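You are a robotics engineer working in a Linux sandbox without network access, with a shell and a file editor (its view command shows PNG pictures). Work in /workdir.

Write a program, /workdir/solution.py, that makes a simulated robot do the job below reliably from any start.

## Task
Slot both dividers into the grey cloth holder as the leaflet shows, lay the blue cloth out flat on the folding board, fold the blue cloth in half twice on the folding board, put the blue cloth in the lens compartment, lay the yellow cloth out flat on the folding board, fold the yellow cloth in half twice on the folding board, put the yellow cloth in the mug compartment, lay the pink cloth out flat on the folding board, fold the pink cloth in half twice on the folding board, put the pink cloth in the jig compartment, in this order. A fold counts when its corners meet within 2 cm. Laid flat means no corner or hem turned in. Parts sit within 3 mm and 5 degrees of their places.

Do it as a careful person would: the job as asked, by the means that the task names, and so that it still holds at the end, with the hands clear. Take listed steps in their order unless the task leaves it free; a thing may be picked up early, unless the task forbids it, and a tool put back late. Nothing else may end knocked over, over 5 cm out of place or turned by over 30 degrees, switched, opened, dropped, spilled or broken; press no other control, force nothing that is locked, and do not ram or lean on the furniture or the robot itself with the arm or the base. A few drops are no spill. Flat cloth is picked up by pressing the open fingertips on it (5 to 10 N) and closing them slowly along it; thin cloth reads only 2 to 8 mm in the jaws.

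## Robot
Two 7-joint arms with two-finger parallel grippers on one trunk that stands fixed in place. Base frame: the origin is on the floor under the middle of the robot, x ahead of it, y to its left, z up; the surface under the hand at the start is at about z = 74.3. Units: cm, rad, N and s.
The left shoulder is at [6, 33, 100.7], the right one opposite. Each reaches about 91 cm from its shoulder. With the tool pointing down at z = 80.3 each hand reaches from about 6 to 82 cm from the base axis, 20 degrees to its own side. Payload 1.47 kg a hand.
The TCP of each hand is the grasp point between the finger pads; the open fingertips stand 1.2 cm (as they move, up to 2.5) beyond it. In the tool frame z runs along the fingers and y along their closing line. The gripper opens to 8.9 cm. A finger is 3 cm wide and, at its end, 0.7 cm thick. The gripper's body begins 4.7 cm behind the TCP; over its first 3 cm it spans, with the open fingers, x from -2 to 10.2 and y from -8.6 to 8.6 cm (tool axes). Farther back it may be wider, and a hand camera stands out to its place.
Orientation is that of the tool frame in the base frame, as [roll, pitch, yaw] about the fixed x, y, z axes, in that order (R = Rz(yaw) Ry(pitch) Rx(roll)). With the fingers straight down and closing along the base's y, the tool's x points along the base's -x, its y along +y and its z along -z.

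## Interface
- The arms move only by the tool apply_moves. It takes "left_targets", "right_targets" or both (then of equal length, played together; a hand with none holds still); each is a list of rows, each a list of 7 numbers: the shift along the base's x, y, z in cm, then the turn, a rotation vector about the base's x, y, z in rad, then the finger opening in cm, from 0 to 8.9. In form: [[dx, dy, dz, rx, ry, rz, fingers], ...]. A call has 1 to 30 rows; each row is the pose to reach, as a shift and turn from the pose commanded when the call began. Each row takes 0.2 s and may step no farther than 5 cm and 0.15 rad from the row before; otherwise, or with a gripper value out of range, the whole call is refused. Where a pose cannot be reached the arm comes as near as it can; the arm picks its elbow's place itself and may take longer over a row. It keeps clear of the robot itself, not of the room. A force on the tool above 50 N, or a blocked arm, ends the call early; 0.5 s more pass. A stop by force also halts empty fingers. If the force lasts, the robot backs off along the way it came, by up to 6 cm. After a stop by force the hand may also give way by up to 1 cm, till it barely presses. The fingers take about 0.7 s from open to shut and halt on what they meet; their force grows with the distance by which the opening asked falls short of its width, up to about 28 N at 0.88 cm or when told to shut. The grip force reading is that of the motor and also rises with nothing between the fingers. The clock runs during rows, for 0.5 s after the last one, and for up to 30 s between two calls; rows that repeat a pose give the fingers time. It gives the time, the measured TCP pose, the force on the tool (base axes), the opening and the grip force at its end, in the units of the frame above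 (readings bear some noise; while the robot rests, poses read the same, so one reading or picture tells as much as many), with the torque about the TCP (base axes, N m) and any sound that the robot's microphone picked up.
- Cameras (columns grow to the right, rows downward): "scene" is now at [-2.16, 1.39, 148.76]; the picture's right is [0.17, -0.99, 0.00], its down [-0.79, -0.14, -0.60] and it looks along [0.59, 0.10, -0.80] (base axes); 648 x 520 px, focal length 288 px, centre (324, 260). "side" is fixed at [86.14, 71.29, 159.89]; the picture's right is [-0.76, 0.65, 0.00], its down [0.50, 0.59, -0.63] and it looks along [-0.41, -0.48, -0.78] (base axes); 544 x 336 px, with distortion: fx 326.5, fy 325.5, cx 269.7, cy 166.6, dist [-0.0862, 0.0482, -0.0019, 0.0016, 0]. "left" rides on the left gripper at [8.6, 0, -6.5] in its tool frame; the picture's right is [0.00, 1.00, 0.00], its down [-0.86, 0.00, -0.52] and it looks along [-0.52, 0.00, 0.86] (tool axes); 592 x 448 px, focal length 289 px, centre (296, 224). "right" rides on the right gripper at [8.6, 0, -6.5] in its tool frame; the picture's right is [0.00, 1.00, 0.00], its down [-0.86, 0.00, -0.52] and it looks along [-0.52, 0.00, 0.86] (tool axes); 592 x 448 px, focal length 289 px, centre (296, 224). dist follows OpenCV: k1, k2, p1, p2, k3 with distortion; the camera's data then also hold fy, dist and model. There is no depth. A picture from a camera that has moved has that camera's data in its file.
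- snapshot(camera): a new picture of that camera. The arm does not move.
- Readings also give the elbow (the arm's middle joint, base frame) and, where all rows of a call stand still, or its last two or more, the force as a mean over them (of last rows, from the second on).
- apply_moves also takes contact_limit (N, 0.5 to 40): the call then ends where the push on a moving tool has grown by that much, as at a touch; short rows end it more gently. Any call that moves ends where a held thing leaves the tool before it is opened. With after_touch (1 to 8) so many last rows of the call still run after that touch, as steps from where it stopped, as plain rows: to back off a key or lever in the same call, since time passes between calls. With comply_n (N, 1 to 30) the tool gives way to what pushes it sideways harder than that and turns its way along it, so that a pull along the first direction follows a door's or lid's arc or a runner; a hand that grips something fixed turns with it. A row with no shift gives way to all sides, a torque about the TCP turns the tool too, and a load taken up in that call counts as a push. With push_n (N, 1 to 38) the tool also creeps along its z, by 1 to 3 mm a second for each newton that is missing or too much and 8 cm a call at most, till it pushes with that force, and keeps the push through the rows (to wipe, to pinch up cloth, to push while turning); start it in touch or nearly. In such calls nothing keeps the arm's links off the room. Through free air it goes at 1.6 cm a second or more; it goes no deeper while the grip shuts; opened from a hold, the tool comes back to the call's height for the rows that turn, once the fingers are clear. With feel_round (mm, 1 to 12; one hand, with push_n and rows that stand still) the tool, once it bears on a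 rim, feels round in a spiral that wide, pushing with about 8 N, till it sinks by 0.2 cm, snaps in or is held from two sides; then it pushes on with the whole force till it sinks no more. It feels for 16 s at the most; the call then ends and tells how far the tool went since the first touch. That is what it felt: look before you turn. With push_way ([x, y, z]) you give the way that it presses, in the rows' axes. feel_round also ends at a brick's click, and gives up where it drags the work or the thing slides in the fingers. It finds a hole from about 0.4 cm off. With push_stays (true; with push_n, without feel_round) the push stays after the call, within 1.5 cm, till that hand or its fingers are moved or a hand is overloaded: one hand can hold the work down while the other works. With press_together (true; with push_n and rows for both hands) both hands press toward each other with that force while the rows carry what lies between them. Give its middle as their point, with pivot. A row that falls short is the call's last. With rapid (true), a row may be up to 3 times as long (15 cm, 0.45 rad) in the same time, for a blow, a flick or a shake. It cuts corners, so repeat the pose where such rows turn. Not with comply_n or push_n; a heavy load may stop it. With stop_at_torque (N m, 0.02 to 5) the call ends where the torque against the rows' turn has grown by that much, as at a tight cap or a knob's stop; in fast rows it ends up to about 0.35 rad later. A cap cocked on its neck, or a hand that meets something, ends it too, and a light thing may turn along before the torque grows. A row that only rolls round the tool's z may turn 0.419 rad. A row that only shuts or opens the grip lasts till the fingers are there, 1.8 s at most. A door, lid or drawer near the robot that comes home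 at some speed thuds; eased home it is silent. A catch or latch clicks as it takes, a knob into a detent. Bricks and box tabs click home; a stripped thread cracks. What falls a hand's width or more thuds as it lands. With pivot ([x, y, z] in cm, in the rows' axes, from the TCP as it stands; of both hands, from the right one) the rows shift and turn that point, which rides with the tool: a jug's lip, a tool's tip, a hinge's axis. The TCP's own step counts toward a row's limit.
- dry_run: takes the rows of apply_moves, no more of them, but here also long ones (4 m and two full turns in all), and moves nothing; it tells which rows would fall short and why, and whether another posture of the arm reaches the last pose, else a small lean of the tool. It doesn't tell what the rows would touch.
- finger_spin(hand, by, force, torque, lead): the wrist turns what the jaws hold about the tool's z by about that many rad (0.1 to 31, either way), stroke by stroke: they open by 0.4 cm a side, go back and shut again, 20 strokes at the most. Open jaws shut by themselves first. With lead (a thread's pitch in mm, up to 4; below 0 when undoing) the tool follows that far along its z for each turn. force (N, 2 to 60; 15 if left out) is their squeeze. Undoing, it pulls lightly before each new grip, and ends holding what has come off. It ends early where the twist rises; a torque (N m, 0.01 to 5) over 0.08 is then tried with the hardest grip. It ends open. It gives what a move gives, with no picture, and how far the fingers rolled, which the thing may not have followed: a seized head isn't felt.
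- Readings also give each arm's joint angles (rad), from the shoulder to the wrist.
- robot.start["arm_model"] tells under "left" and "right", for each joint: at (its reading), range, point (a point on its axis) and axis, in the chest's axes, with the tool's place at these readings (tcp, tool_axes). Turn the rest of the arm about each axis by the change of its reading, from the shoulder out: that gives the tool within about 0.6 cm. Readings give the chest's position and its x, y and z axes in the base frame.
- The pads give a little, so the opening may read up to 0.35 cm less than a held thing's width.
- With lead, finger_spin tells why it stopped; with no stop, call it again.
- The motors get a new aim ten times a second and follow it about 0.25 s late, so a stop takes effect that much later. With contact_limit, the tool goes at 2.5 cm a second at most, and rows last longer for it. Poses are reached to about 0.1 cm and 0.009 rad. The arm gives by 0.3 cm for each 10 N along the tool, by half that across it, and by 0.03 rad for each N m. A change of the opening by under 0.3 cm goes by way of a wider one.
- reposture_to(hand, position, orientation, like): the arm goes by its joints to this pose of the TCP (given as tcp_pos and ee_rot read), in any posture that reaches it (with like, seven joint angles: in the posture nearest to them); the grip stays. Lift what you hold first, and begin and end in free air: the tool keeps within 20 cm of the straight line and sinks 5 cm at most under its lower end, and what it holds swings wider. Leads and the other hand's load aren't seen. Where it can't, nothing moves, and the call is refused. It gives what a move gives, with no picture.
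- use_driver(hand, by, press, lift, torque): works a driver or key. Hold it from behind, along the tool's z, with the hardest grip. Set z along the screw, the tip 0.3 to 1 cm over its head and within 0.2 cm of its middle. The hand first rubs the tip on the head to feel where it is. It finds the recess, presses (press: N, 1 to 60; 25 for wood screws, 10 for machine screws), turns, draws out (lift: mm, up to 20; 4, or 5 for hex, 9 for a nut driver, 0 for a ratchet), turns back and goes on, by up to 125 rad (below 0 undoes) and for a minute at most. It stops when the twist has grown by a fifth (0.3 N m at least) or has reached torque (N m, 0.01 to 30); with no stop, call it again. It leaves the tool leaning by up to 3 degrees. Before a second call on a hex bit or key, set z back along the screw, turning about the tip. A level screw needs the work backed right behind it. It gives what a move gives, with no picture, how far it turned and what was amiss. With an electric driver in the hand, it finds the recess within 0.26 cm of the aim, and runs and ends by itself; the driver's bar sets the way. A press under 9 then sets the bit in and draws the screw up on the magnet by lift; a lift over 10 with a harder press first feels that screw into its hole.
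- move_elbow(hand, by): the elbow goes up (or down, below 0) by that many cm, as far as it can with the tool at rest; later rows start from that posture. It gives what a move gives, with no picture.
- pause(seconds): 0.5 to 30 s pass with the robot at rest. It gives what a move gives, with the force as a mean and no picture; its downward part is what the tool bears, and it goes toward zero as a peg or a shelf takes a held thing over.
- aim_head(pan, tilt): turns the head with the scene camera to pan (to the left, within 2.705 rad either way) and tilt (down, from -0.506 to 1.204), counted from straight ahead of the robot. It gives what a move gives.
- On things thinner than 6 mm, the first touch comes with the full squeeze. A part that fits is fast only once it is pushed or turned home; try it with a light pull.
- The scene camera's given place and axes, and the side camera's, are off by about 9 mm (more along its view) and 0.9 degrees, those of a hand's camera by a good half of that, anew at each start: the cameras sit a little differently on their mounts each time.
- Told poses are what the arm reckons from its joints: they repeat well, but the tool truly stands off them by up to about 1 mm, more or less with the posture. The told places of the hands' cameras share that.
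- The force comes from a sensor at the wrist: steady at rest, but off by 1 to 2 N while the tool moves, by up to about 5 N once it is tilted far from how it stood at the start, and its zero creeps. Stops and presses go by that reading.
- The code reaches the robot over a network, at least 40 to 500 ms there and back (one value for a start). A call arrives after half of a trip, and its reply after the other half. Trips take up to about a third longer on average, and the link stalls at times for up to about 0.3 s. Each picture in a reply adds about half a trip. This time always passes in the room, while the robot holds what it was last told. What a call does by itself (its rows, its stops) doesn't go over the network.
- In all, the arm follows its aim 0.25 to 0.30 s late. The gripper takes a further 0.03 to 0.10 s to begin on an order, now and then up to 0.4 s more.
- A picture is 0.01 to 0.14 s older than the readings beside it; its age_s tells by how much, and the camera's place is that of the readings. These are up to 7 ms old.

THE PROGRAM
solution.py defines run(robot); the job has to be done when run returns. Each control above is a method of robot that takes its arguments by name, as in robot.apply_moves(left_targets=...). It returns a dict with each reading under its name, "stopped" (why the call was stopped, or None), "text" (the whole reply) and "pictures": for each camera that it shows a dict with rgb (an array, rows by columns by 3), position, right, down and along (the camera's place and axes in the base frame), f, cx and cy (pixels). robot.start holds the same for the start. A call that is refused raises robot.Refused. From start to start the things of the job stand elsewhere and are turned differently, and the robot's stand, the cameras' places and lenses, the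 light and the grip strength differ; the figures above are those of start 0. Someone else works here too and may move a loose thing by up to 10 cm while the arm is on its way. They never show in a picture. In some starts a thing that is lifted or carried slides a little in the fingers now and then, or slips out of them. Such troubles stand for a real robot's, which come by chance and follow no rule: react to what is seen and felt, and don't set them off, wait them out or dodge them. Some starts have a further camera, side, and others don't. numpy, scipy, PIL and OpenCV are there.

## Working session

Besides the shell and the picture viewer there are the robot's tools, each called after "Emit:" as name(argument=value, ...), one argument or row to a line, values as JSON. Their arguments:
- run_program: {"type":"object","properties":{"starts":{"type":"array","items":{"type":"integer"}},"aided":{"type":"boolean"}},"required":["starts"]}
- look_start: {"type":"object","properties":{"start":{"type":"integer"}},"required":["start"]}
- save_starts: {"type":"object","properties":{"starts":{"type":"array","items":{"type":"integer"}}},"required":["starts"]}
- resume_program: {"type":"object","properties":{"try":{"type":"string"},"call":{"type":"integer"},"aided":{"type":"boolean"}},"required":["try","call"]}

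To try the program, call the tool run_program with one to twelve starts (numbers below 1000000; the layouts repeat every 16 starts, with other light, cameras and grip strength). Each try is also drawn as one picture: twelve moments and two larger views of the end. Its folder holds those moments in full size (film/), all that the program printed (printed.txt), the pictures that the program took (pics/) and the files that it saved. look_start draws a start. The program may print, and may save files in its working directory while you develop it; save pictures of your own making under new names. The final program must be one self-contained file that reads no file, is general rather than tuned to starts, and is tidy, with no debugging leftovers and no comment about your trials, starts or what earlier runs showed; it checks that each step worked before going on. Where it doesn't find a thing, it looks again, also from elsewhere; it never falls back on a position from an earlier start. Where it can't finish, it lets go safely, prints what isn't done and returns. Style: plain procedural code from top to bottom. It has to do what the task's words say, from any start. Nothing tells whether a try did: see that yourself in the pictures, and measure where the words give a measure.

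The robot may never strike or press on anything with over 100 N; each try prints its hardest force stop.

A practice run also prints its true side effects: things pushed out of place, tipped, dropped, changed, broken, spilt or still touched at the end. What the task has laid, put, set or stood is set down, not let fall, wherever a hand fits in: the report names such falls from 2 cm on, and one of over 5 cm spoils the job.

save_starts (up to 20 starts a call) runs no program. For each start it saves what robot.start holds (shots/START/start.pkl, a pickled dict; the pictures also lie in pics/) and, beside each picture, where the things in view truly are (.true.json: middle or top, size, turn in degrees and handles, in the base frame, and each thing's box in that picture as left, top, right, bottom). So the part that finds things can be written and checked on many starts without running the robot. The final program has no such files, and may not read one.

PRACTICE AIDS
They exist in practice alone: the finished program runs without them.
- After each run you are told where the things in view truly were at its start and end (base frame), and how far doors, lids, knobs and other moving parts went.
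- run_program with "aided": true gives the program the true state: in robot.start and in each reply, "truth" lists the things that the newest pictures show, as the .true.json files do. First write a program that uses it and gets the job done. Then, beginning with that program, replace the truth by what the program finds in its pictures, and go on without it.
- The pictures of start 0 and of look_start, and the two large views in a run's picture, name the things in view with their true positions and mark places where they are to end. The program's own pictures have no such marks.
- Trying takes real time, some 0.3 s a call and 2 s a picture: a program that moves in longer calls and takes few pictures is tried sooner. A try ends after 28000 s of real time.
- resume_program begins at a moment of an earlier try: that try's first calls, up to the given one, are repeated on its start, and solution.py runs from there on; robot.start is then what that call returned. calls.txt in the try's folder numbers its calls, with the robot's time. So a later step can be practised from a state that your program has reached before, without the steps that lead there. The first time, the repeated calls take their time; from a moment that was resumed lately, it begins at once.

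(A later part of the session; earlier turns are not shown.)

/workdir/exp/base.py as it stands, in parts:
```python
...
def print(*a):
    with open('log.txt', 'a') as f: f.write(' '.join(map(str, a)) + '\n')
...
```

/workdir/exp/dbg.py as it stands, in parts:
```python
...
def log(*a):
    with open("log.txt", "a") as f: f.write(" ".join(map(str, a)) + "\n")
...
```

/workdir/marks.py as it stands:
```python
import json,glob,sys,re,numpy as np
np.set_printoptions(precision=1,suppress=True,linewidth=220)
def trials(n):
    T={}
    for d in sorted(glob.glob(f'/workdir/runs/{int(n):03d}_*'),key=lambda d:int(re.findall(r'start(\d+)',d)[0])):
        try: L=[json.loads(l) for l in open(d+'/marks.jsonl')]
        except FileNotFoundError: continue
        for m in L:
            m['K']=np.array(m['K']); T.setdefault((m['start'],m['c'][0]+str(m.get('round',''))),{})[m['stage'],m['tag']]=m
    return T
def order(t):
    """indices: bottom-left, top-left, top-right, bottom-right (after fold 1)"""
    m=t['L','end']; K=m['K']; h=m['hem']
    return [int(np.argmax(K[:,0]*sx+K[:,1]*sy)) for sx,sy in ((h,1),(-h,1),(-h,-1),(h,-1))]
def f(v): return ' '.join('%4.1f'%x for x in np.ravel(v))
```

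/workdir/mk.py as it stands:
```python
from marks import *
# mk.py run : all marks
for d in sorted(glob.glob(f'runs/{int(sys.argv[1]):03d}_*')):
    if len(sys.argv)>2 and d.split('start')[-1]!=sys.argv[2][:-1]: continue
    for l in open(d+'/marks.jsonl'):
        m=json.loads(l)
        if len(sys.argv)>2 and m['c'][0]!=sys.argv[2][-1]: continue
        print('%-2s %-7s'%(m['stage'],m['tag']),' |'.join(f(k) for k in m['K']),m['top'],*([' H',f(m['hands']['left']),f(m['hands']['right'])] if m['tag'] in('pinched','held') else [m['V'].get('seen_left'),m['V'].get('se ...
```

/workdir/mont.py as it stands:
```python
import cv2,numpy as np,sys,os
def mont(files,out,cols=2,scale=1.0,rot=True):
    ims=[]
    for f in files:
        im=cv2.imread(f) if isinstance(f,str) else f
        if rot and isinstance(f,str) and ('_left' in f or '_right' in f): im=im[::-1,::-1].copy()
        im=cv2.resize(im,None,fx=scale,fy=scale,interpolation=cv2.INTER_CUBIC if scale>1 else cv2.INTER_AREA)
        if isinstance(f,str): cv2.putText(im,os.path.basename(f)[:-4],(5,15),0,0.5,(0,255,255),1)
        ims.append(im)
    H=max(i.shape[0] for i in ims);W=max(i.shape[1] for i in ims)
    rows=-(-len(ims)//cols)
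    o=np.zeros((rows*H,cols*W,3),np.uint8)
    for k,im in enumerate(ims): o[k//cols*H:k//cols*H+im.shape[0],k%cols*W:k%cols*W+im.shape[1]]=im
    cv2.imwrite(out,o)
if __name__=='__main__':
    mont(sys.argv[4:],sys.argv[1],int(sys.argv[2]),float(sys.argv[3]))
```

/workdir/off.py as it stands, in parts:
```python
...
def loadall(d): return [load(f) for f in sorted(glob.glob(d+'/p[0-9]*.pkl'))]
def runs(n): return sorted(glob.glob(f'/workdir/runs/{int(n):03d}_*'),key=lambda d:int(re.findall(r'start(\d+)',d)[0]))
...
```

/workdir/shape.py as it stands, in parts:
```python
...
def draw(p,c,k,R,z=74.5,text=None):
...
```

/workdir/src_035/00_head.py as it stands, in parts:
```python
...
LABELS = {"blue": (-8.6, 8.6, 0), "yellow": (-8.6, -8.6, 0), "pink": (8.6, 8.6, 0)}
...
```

```bash
cd /workdir; cat > s36.py <<'E'
from marks import *
import itertools
def spread(K):
    K=np.array(K); return max(np.linalg.norm(a-b) for a,b in itertools.combinations(K,2))
def pairs(K):
    K=np.array(K); 
    best=min(((np.linalg.norm(K[a]-K[b]),np.linalg.norm(K[c]-K[d])) for a,b,c,d in((0,1,2,3),(0,3,1,2),(0,2,1,3))),key=sum)
    return best
for d in sorted(glob.glob(f'runs/{int(sys.argv[1]):03d}_*'),key=lambda d:int(re.findall(r'start(\d+)',d)[0])):
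    try: L=[json.loads(l) for l in open(d+'/marks.jsonl')]
    except: continue
    for c in ('blue','yellow','pink'):
        M=[m for m in L if m['c']==c]
        if not M: continue
        s=d.split('start')[-1]+c[0]+' '
        for m in M:
            st,tg=m['stage'],m['tag']
            if st=='L':
                if tg in('fetch','pull','spread') or tg.startswith('turn'): s+='%s(%s) '%(tg[:4] if tg[0]!='t' else tg,m['open'] if not isinstance(m['open'],float) else '%.2f'%m['open'])
                if tg=='end': s+='=%s z%.1f '%(m['open'],max(k[2] for k in m['K']))
            elif tg=='end':
                s+='| %s %s z%.1f '%(st,f(pairs(m['K'])) if st=='F1' else '%.1f'%spread(m['K']),max(k[2] for k in m['K']))
            elif tg=='missed': s+='!'+st+' '
        print(s)
    print('   ',[l.strip() for l in open(d+'/log.txt') if l.startswith('@FAIL')], L[-1]['t'])
E
python3 s36.py 36; cat exp/dbg.py; cat off.py
```

```text
0b fetc(0.47) spre(0.58) spre(0.58) spre(0.58) spre(0.58) spre(0.58) spre(0.67) =0.67 z0.1 
    ['@FAIL it would not lie flat', '@FAIL no grip'] 420.6
1b fetc(0.53) turn-1.9(0.94) spre(0.92) =0.95 z0.1 | F1  0.7  1.5 z1.4 | F2 1.5 z1.4 | S 3.6 z2.0 
1y fetc(0.32) spre(0.65) turn-2.8(0.80) spre(0.81) =0.98 z0.1 | F1  0.7  2.9 z1.5 | F2 2.8 z2.0 | S 3.8 z1.9 
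1p fetc(1.00) turn-1.5(0.90) spre(0.86) spre(0.87) turn3.0(0.72) spre(0.67) turn1.4(0.89) =0.88 z0.9 
    ['@FAIL it would not lie flat', '@FAIL no grip'] 1181.6
2b fetc(0.44) turn-2.0(0.78) spre(0.85) spre(0.89) turn3.0(0.73) spre(0.71) =0.99 z1.1 | F1  1.7  3.9 z0.7 | F2 4.5 z2.8 | S 6.8 z1.8 
2y fetc(0.32) turn0.6(0.55) spre(0.57) =0.99 z0.2 | F1  3.9  4.7 z0.4 | F2 5.0 z0.8 | S 6.5 z4.2 
2p fetc(1.00) turn-1.6(0.88) spre(0.87) turn-3.1(0.87) spre(0.86) =1.0 z0.9 | F1  4.4  0.7 z0.4 | F2 5.1 z1.0 | S 5.2 z1.0 
    [] 1225.6
4b fetc(0.50) spre(0.65) spre(0.83) spre(0.76) turn-3.1(0.73) spre(0.73) spre(0.92) =0.93 z1.2 | F1  4.1  1.0 z3.5 | F2 2.9 z3.0 | S 3.9 z1.9 
4y fetc(0.31) spre(0.56) turn2.6(0.63) spre(0.63) spre(0.79) spre(0.66) turn-3.1(0.63) =0.65 z1.6 | F1  3.0  3.1 z1.2 | F2 4.4 z2.3 | S 7.3 z1.1 
4p fetc(1.00) turn3.1(0.87) spre(0.89) =1.0 z1.2 | F1  0.7  0.2 z0.2 | F2 1.2 z0.9 | S 1.3 z0.9 
    ['@FAIL it would not lie flat', '@FAIL it would not lie flat'] 1455.4
5b fetc(0.44) spre(0.90) =0.98 z0.1 | F1  4.4  0.9 z2.5 | F2 3.4 z0.6 | S 4.5 z3.2 
5y fetc(0.32) turn-1.2(0.74) spre(0.72) spre(0.79) spre(0.68) spre(0.53) spre(0.53) =0.47 z1.1 
    ['@FAIL it would not lie flat', '@FAIL no grip'] 821.2
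6b fetc(0.50) turn-2.0(0.88) spre(0.84) spre(0.97) spre(0.94) turn-3.0(0.92) turn-1.8(0.82) =0.81 z0.7 
    ['@FAIL it would not lie flat', '@FAIL no grip'] 508.1
7b fetc(0.44) turn-1.8(0.89) spre(0.81) turn1.5(0.93) =0.95 z0.5 | F1  3.0  4.0 z1.8 | F2 4.7 z2.3 !S !S !S !S !S | S 4.8 z1.0 
    [] 513.0
9b fetc(0.47) spre(0.78) spre(0.85) spre(0.70) spre(0.57) spre(0.58) spre(0.62) =0.85 z0.3 | F1  4.2  2.8 z1.3 | F2 4.6 z0.8 | S 4.0 z1.3 
9y fetc(0.32) turn-1.4(0.68) spre(0.69) spre(0.85) spre(0.82) spre(0.82) turn-3.0(0.80) =0.72 z1.6 
    ['@FAIL it would not lie flat', '@FAIL it would not lie flat', '@FAIL no grip'] 1164.1
10b fetc(0.52) turn2.9(0.68) spre(0.68) turn-3.1(0.91) spre(0.89) spre(0.84) spre(0.65) =0.47 z0.7 
    ['@FAIL it would not lie flat', '@FAIL no grip'] 597.2
13b fetc(0.52) spre(0.69) turn-1.6(0.79) spre(0.79) spre(0.81) turn3.0(0.67) spre(0.66) =0.86 z0.8 | F1  2.2  2.0 z0.4 !F2 !F2 !F2 !F2 !F2 
    ['@FAIL it would not lie flat', '@FAIL no grip'] 693.9
14b fetc(0.46) turn-1.7(0.82) spre(0.80) spre(0.95) =0.98 z0.1 | F1  0.4  3.1 z2.7 | F2 1.2 z0.9 | S 1.7 z0.8 
14y fetc(0.34) spre(0.68) turn-3.1(0.88) spre(0.86) spre(0.93) turn-3.1(0.88) spre(0.83) =0.93 z1.2 | F1  1.3  1.0 z1.2 | F2 3.2 z2.7 | S 5.3 z1.9 
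14p fetc(1.00) turn-1.6(0.92) spre(0.88) spre(0.88) spre(0.78) spre(0.61) spre(0.47) =0.37 z0.6 
    ['@FAIL it would not lie flat', '@FAIL it would not lie flat', '@FAIL no grip'] 1535.7
15b fetc(0.49) turn-1.7(0.88) spre(0.86) spre(0.84) spre(0.70) spre(0.56) spre(0.60) =0.73 z1.4 
    ['@FAIL it would not lie flat', '@FAIL no grip'] 573.7
import time, pickle, builtins
def log(*a):
    with open("log.txt", "a") as f: f.write(" ".join(map(str, a)) + "\n")
def rnd(a, n=2): return np.round(np.asarray(a, float), n).tolist()
DBG = {"n": 0, "truth": None, "calls": 0}
_send = send
def send(job, rows, **options):
    import inspect
    t = time.time()
    r = _send(job, rows, **options)
    DBG["truth"] = r.get("truth") or DBG["truth"]; DBG["calls"] += 1
    who = ">".join([f.function for f in inspect.stack(0)[1:5] if f.function not in ("move", "g", "<module>", "_run_code", "_run_module_as_main")][:2][::-1])
    s = f"  #{DBG['calls']} [{who}] t={r['time']}"
    for h in rows:
        s += f" | {h[0]} {rnd(job['pose'][h][:6])} F={r[h+'_wrist_force']} o={r[h+'_opening']} g={r[h+'_grasp_force']}"
        if DBG.get("joints"): s += f" T={r[h+'_ft_torque']} j={rnd(r[h+'_joint angles'])}"
    extra = [l[:170] for l in r["text"].split("\n") if not l.startswith(("time", "stops so far", "left_", "right_", "chest", "head pan", "left joints", "right joints"))]
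    extra = ["TOUCH" if "changed by as much as was asked" in e else "!! " + e for e in extra]
    log(s, *extra)
    if DBG.get('show'): show(DBG['show'])
    return r
_photo = photo
def photo(job, camera):
    r = job["robot"].snapshot(camera=camera); DBG["calls"] += 1
    p = dict(r["pictures"][camera], camera=camera)
    DBG["truth"] = r.get("truth") or DBG["truth"]
    DBG["n"] += 1
    p["id"] = DBG["n"]
    d = dict(p, truth=r.get("truth"), mount={h: m.copy() for h, m in job["mount"].items()}, pose={h: q.copy() for h, q in job["pose"].items()}, tag=DBG.get("tag"),
             known={k: job[k] for k in ("board", "holder", "shoulder", "tint") if k in job})
    d["rgb"] = cv2.imencode(".png", p["rgb"])[1]
    pickle.dump(d, open(f"p{DBG['n']:03d}.pkl", "wb"))
    log(f"  #{DBG['calls']} photo p{DBG['n']:03d} {camera} {DBG.get('tag')}")
    return p
def truth(name):
    T = DBG["truth"]
    for t in (T["things"] if isinstance(T, dict) else T or []):
        if t["name"] == name: return t
def show(name):
    t = truth(name)
    log("   TRUTH", name, None if t is None else {k: t[k] for k in t if k not in ("name", "box", "size")})
def short(r):
    if isinstance(r, np.ndarray): return rnd(r) if r.size < 20 else r.shape
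    if isinstance(r, (float, np.floating)): return round(float(r), 2)
    if isinstance(r, np.bool_): return bool(r)
    if isinstance(r, (tuple, list)): return [short(x) for x in r[:6]]
    if isinstance(r, dict): return "view" if "rgb" in r else "job" if "robot" in r else {k: short(x) for k, x in r.items()}
    return r
def traced(*names):
    for name in names:
        def wrap(f, name):
            def g(*a, **k):
                old = DBG.get("tag"); DBG["tag"] = name
                try: r = f(*a, **k)
                finally: DBG["tag"] = old
                log("@" + name, *[x for x in a if isinstance(x, str)], "->", str(short(r)).replace(",", "").replace("'", "")[:300]); return r
            return g
        globals()[name] = wrap(globals()[name], name)
def layout():
    return int(np.argmin(np.linalg.norm(np.array([[50.0, 13.5, 42.8, 45.5], [50.0, -1.5, 42.3, 26.6], [40.0, -21.5, 33.3, 11.3], [50.0, 13.5, 42.8, 45.9], [45.0, -6.5, 35.3, 20.9], [45.0, 3.5, 35.7, 30.3], [50.0, 3.5, 42.0, 37.3], [45.0, -1.5, 37.6, 30.0], [45.0, 3.5, 39.4, 35.0], [45.0, 3.5, 37.0, 34.0], [45.0, 3.5, 38.0, 36.1], [45.0, 3.5, 36.4, 34.9], [50.0, 13.5, 40.8, 45.5], [40.0, -31.5, 34.0, 3.1], [50.0, 8.5, 44.8, 41.0], [55.0, 3.5, 50.0, 34.2]]) - (truth("folding board")["top"][:2] + truth("blue cloth")["centre"][:2]), axis=1)))
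"""offline helpers: loads src/*.py into this namespace"""
import glob,pickle,os,sys,re
exec(''.join(open(f).read() for f in sorted(glob.glob('/workdir/src/*.py'))))
from mont import mont
np.set_printoptions(precision=2,suppress=True,linewidth=200)
def load(f):
    p=pickle.load(open(f,'rb')); p['rgb']=cv2.imdecode(p['rgb'],1); p['file']=f
    T=p.get('truth'); p['T']={t['name']:t for t in (T['things'] if isinstance(T,dict) else T or [])}
    return mounted(p,p['mount'])
def loadall(d): return [load(f) for f in sorted(glob.glob(d+'/p[0-9]*.pkl'))]
def runs(n): return sorted(glob.glob(f'/workdir/runs/{int(n):03d}_*'),key=lambda d:int(re.findall(r'start(\d+)',d)[0]))
def up(im):
    """level grid image (x cols, y rows) -> robot's view (x up, y left), BGR"""
    im=im.swapaxes(0,1)[::-1,::-1]
    return np.ascontiguousarray(im[...,::-1]) if im.ndim==3 else cv2.cvtColor(np.ascontiguousarray(im),cv2.COLOR_GRAY2BGR)
def label(im,t,y=14): cv2.putText(im,str(t),(3,y),0,0.45,(0,0,0),3); cv2.putText(im,str(t),(3,y),0,0.45,(0,255,255),1); return im
def pic(p): return label(np.ascontiguousarray(p['rgb'][::-1,::-1,::-1] if p['camera']!='scene' else p['rgb'][...,::-1]),f"{p['file'][-17:-4]} {p['tag']}")
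```

```bash
cd /workdir; cat flat2.py; cat all.py; cat mont.py; python3 mk.py 36 15b; python3 mk.py 36 0b
```

```text
from shape import *
# flat2.py run cols px [bad] : the look before and after the first spread of each cloth
ims=[]
for d in runs(sys.argv[1]):
    L=open(d+'/log.txt').read().split('\n'); seen=set(); prev=None; after=False
    for l in L:
        m=re.search(r'photo (p\d+) (left|right) L (\w+)',l)
        if l.startswith('@spread'): after=True
        if m:
            c=m[3]
            if after and c not in seen:
                seen.add(c); p=load(f'{d}/{m[1]}.pkl'); o=cloth_outline(p,c,74.5)
                if len(sys.argv)<5 or not lies_flat(o):
                    ims+=[draw(load(f'{d}/{prev}.pkl'),c,float(sys.argv[3]),18),draw(p,c,float(sys.argv[3]),18)]
            after=False; prev=m[1]
mont(ims,'/workdir/view/a.png',int(sys.argv[2]),1); print(len(ims))
from off import *
# all.py dir cols scale [tagregex]
ims=[label(np.ascontiguousarray(np.clip(255*(p['rgb'][...,::-1]/255.)**0.8,0,255).astype(np.uint8)),f"{p['id']} {p['tag']}") for d in glob.glob('runs/'+sys.argv[1]+'*') for p in loadall(d) if p['camera']!='scene' and re.search(sys.argv[4] if len(sys.argv)>4 else '',p['tag'] or '')]
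mont(ims,'view/a.png',int(sys.argv[2]),float(sys.argv[3]))
import cv2,numpy as np,sys,os
def mont(files,out,cols=2,scale=1.0,rot=True):
    ims=[]
    for f in files:
        im=cv2.imread(f) if isinstance(f,str) else f
        if rot and isinstance(f,str) and ('_left' in f or '_right' in f): im=im[::-1,::-1].copy()
        im=cv2.resize(im,None,fx=scale,fy=scale,interpolation=cv2.INTER_CUBIC if scale>1 else cv2.INTER_AREA)
        if isinstance(f,str): cv2.putText(im,os.path.basename(f)[:-4],(5,15),0,0.5,(0,255,255),1)
        ims.append(im)
    H=max(i.shape[0] for i in ims);W=max(i.shape[1] for i in ims)
    rows=-(-len(ims)//cols)
    o=np.zeros((rows*H,cols*W,3),np.uint8)
    for k,im in enumerate(ims): o[k//cols*H:k//cols*H+im.shape[0],k%cols*W:k%cols*W+im.shape[1]]=im
    cv2.imwrite(out,o)
if __name__=='__main__':
    mont(sys.argv[4:],sys.argv[1],int(sys.argv[2]),float(sys.argv[3]))
L  fetch    1.5 22.4 -0.2 | 5.2 38.8  1.6 |-12.0 40.9  1.9 |-13.6 19.4 -0.2 6.1
L  turn-1.7  3.2 -5.4  0.1 | 9.0 12.2  0.1 |-15.5  8.5  0.1 |-9.0 -12.8  0.1 2.6
L  spread  -4.1 -6.2  0.1 |13.1 -11.1  0.1 |10.3 13.2  0.1 |-11.1  5.5  0.1 2.6
L  pinched -4.1 -6.1  0.1 |11.8 -11.7  0.2 | 8.8 13.0  0.1 |-9.9  6.7  0.1 2.6  H  6.6 11.1  0.2  0.2  9.0 -10.0  0.2  0.2
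L  held    -13.5 -13.3  0.1 | 4.9 -12.5  0.1 | 5.1 12.7  0.1 |-12.3 11.0  1.1 2.2  H  6.9 10.7  0.8  0.2  6.9 -10.8  1.0  0.2
L  spread  -13.5 -13.3  0.1 | 4.4 -12.5  0.1 | 4.8 12.7  0.1 |-12.3 11.1  1.1 1.6
L  pinched -12.5 -13.1  0.1 | 3.9 -12.5  0.1 | 4.0 12.6  0.1 |-11.2 11.8  1.4 2.0  H  4.4 10.9  0.3  0.2  4.3 -10.9  0.3  0.2
L  held    -9.8 -13.2  0.1 | 1.5 -12.8  0.1 | 1.1 13.0  0.1 |-8.8 11.6  1.5 2.1  H  6.8 10.8  0.9  0.2  6.9 -11.0  1.0  0.2
L  spread  -9.8 -13.2  0.1 | 1.1 -12.7  0.1 | 0.8 12.8  0.1 |-8.8 11.5  1.4 1.4
L  pinched -8.2 -13.3  0.1 | 2.4 -12.6  0.1 | 1.3 12.8  0.1 |-7.3 11.6  1.5 1.6  H  4.3 11.5  0.3  0.2  4.3 -10.8  0.3  0.2
L  held    -6.0 -13.5  0.1 |-2.5 -13.2  0.1 |-2.0 12.7  0.7 |-5.3 11.3  1.4 2.1  H  6.8 11.1  0.9  0.2  6.9 -11.2  0.9  0.2
L  spread  -6.0 -13.5  0.1 |-2.7 -13.1  0.1 |-2.5 12.5  0.1 |-5.2 11.4  1.4 1.4
L  pinched -4.5 -13.4  0.1 |-1.3 -13.1  0.1 |-1.2 12.9  0.1 |-3.7 11.6  1.4 1.9  H  4.3 11.6  0.3  0.2  4.2 -11.2  0.3  0.2
L  held    -1.9 -13.5  0.3 |-6.6 -13.2  0.1 |-6.6 12.7  0.1 |-1.1 11.0  1.5 2.2  H  6.9 11.3  0.9  0.2  7.0 -11.4  1.0  0.2
L  spread  -2.3 -13.4  0.4 |-6.9 -13.0  0.1 |-6.6 12.8  0.1 |-1.2 11.1  1.5 1.5
L  pinched -0.7 -12.8  0.4 |-6.3 -12.0  0.1 |-4.5 13.8  0.1 | 0.8 10.2  1.4 2.0  H  4.1 11.3  0.5  0.3  4.1 -10.9  0.3  0.2
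L  held     2.1 -12.9  0.1 |-10.7 -11.5  0.1 |-8.6 14.4  0.1 | 3.4 10.5  1.6 2.5  H  6.9 11.2  0.9  0.3  7.0 -11.3  1.0  0.2
L  end      1.9 -12.8  0.2 |-10.6 -11.3  0.1 |-8.2 14.5  0.1 | 3.3 10.6  1.4 1.8
F1 shoved  -9.8 -13.2  0.2 |-21.7 -11.6 -1.8 |-19.6 14.1 -0.3 |-8.0 10.3  1.4 2.0
F1 shoved  -9.5 -13.4  0.2 |-21.4 -11.7 -1.4 |-19.3 14.0 -0.2 |-8.0 10.4  1.4 2.0
F1 shoved  -9.3 -13.5  0.2 |-21.3 -11.9 -1.1 |-19.0 13.8 -0.2 |-7.9 10.4  1.4 2.1
F1 shoved  -9.3 -13.5  0.2 |-21.1 -11.8 -0.7 |-18.6 13.8 -0.2 |-7.9 10.5  1.4 2.1
F1 shoved  -9.3 -13.5  0.2 |-20.8 -11.8 -0.5 |-18.1 13.8 -0.2 |-7.9 10.5  1.3 2.1
L  fetch   -2.1 24.1  1.4 | 4.5 39.6 -0.1 |-14.7 42.1 -0.2 |-16.7 24.6  0.1 6.1
L  spread  -0.4 -2.1  0.1 | 1.1 11.9  0.1 |-10.9  2.7  0.1 |-10.6 -13.9  0.1 3.3
L  spread  -0.4 -2.1  0.1 | 1.1 11.9  0.1 |-10.9  2.7  0.1 |-10.6 -13.9  0.1 3.3
L  spread  -0.4 -2.1  0.1 | 1.1 11.9  0.1 |-10.9  2.7  0.1 |-10.6 -13.9  0.1 3.3
L  spread  -0.4 -2.1  0.1 | 1.1 11.9  0.1 |-10.9  2.7  0.1 |-10.6 -13.9  0.1 3.3
L  spread  -0.4 -2.1  0.1 | 1.1 11.9  0.1 |-10.9  2.7  0.1 |-10.6 -13.9  0.1 3.3
L  spread   0.7 -1.0  0.1 | 5.2 13.5  0.1 |-10.5  5.8  0.1 |-10.0 -14.4  0.1 3.5
L  end      0.7 -1.0  0.1 | 5.2 13.5  0.1 |-10.5  5.8  0.1 |-10.0 -14.4  0.1 3.5
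F1 shoved  -5.9 -3.7  0.1 |-0.8  9.6  0.1 |-17.5  7.2 -0.2 |-20.5 -16.0 -3.5 2.4
```

```bash
cd /workdir; cat shape.py; grep -n "def spread" -A32 src_018/50_cloth.py; grep -n "def fetch_cloth" -A16 src_018/50_cloth.py;  grep -n "def drag" -A14 src_018/50_cloth.py; grep -n "def grab" -A14 src_018/50_cloth.py
```

```text
from off import *
# shape.py dirs tags cols px half
def draw(p,c,k,R,z=74.5,text=None):
    o=cloth_outline(p,c,z)
    cen=on_level(p,np.array([296,160.]),74.3)[:2] if o is None else (o.min(0)+o.max(0))/2
    g=level_grid(cen-R,cen+R-1e-3,z,k); im=up(resample(p,p['rgb'],g)[0]); n=im.shape[0]
    P=lambda q:(np.round((n-1-(np.asarray(q)[...,:2]-(cen-R))*k)[...,::-1]*8)).astype(np.int32)
    t=p['T'].get(c+' cloth')
    if o is not None:
        cv2.polylines(im,[P(o)],True,(255,255,255),1,cv2.LINE_AA,3)
        C=corners_of(o)
        for e in sorted(edges_of(o),key=lambda e:e['flaw'])[:3]:
            a,b=e['ends']; m=(a+b)/2*0.8+0.2*cen
            cv2.putText(im,f"{e['flaw']:.1f}",tuple(int(v) for v in P(m)//8+[-10,4]),0,0.4,(0,255,0),1)
        for x in C:
            cv2.circle(im,tuple(int(v) for v in P(x['place'])),16,(0,255,255),1,cv2.LINE_AA,3)
            cv2.putText(im,f"{x['flaw']:.1f}",tuple(int(v) for v in P(x['place']*0.8+0.2*cen)//8+[-10,4]),0,0.35,(255,255,255),1)
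        label(im,f"{area_of(o)/676:.2f}/{t['lies_open'] if t else ''}",n-5)
    if t:
        for q in t['own_corners']: cv2.circle(im,tuple(int(v) for v in P(on_level(p,project(p,q),z))),16,(0,0,255),-1,cv2.LINE_AA,3)
    return label(im,text or f"{p['file'].split('start')[-1][:-4]} {p['tag']}")
def which(p):
    for c in LABELS:
        if c in p['tag']: return c
    cen=on_level(p,np.array([296,160.]),74.3)
    return min((c for c in LABELS if c+' cloth' in p['T']),key=lambda c:np.linalg.norm(p['T'][c+' cloth']['centre']-cen))
if __name__=='__main__':
    ims=[]; tags=sys.argv[2].split(','); cols=int(sys.argv[3]); k=float(sys.argv[4]); R=float(sys.argv[5])
    for d in sum([runs(n) if n.isdigit() else glob.glob('/workdir/runs/'+n) for n in sys.argv[1].split(',')],[]):
        for p in loadall(d):
            if p['tag'] and any(re.match(t,p['tag']) for t in tags) and p['camera']!='scene': ims.append(draw(p,which(p),k,R))
    mont(ims,'/workdir/view/a.png',cols,1); print(len(ims))
310:def spread(job, colour, outline, edge):
311-    """Lift the cloth by one edge till it hangs, and draw it out flat over the board."""
312-    inset = np.clip((np.linalg.norm(edge["ends"][1] - edge["ends"][0]) - 14) / 2, 1.5, V["inset0"])
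313-    grips, inward = edge_grips(job, outline, *edge["ends"], inset)
314-    if not take_edge(job, colour, outline, grips, inward, V["thick1"]):
315-        return
316-    course = [(6, 27), (16, 27), (16, 24), (8, 17), (-5, 5), (V["bite1"] - CLOTH / 2, 0.9)]
317-    ends, inward = draw_out(job, inward, edge["length"] - 2 * inset, (6, 12), course)
318-    job["hem"] = inward
319-    mark(job, colour, "laid")
320-    if V["iron"]:
321-        for hand in HANDS:
322-            iron(job, hand, ends[hand] - V["bite1"] * heading(inward), inward)
323-    clear_cloth(job, HANDS)
324-
325-
326-def skew(job, first, last, period=np.pi):
327-    """The turn that would set the line between two points across the board."""
328-    return wrapped(job["board"][3] + np.pi / 2 - bearing(last - first), 0, period)
329-
330-
331-def in_both_hands_reach(job, edge):
332-    corners = on_board(job, edge["ends"])
333-    return (abs(skew(job, *edge["ends"])) < 0.75 and np.abs(corners[:, 0]).max() < BOARD / 2 + 1
334-            and min(apart_from_others(job, corner) for corner in edge["ends"]) > 2
335-            and min(holder_gap(job, corner) for corner in edge["ends"]) > 3)
336-
337-
338-def facing(job, edge):
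339-    """1 for an edge on the far side of the cloth, -1 for one on its near side."""
340-    return np.sin(bearing(edge["ends"][1] - edge["ends"][0]) - job["board"][3])
341-
342-
207:def fetch_cloth(job, outline, attempt):
208-    """Drag a cloth from the table on to the board, which also pulls it open."""
209-    middle = middle_of(outline)
210-    hand = nearer_hand(job, middle)
211-    side = SIDE[hand]
212-    point = leading_point(job, outline, heading(job["board"][3] - side * 2.0), attempt)
213-    if grab(job, hand, outline, point, 2.0 + 1.5 * (attempt % 2)):
214-        x, y = on_board(job, job["pose"][hand])
215-        way = [(x, y - side, 1.2), (min(x, 6), min(y * side - 3, 18) * side, 1.2), (7, 10 * side, 1.2),
216-               (7, 4 * side, 1.2), (-1, -5 * side, 1.2), (-8, -12 * side, 1.1)]
217-        drag(job, hand, way, wrapped(job["board"][3] - side * 2.36 - bearing(point - middle)))
218-
219-
220-def pull_open(job, outline, attempt):
221-    """Draw the top layer of a folded or bunched cloth over to the far side of the board."""
222-    middle = middle_of(outline)
223-    point = leading_point(job, outline, middle - job["board"][:2] + heading(2.4 * attempt), 0)
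184:def drag(job, hand, way, turn):
185-    """Pull the held cloth along points (x, y, height) of the board, turning the hand, and let it go."""
186-    yaws = job["pose"][hand][3] + turn * np.minimum(np.linspace(0, 1.5, len(way)), 1)
187-    points = from_frame(job["board"], way)
188-    if move(job, {hand: [within_reach(job, hand, pose(p, p[2], yaw)) for p, yaw in zip(points, yaws)]}, step=2.2):
189-        move(job, {hand: changed(commanded(job, hand), opening=4, by=unit(points[-1] - points[-2])[:2])}, hold=2)
190-    let_cloth_go(job, [hand])
191-
192-
193-def apart_from_others(job, point):
194-    """How far a point is from the other cloths, including what may be hidden of them."""
195-    return min((-depth_in(cv2.convexHull(o.astype(np.float32)), point) for o in job["others"]), default=99.0)
196-
197-
198-def leading_point(job, outline, towards, attempt):
173:def grab(job, hand, outline, point, depth):
174-    """Pinch a crumpled cloth some way inside a point of its outline. True if it is held."""
175-    inward = bearing(middle_of(outline) - point)
176-    grip = cloth_grip(job, hand, point, inward, depth + 2.5, 5.0)
177-    park(job, [OTHER[hand]])
178-    if hover(job, {hand: grip}) and pinch(job, hand, grip, inward, force=6):
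179-        return True
180-    let_cloth_go(job, [hand])
181-    return False
182-
183-
184-def drag(job, hand, way, turn):
185-    """Pull the held cloth along points (x, y, height) of the board, turning the hand, and let it go."""
186-    yaws = job["pose"][hand][3] + turn * np.minimum(np.linspace(0, 1.5, len(way)), 1)
187-    points = from_frame(job["board"], way)
```

```bash
cd /workdir; cat > first.py <<'E'
from shape import *
# first.py run starts n px : first n looks of each cloth
ims=[]; n=int(sys.argv[3]); k=float(sys.argv[4])
for d in runs(sys.argv[1]):
    if sys.argv[2]!='all' and d.split('start')[-1] not in sys.argv[2].split(','): continue
    P=[p for p in loadall(d) if p['camera']!='scene' and (p['tag'] or '').startswith('L ') and p['position'][2]>74.3+30]
    for c in LABELS:
        Q=[p for p in P if c in p['tag']][:n]
        if Q: ims+=[draw(p,c,k,19) for p in Q]+[np.zeros((5,5,3),np.uint8)]*(n-len(Q))
mont(ims,'/workdir/view/a.png',2*n,1); print(len(ims))
E
python3 first.py 36 1,4,5,6,7,10,15 4 5.2
```

```text
48
```

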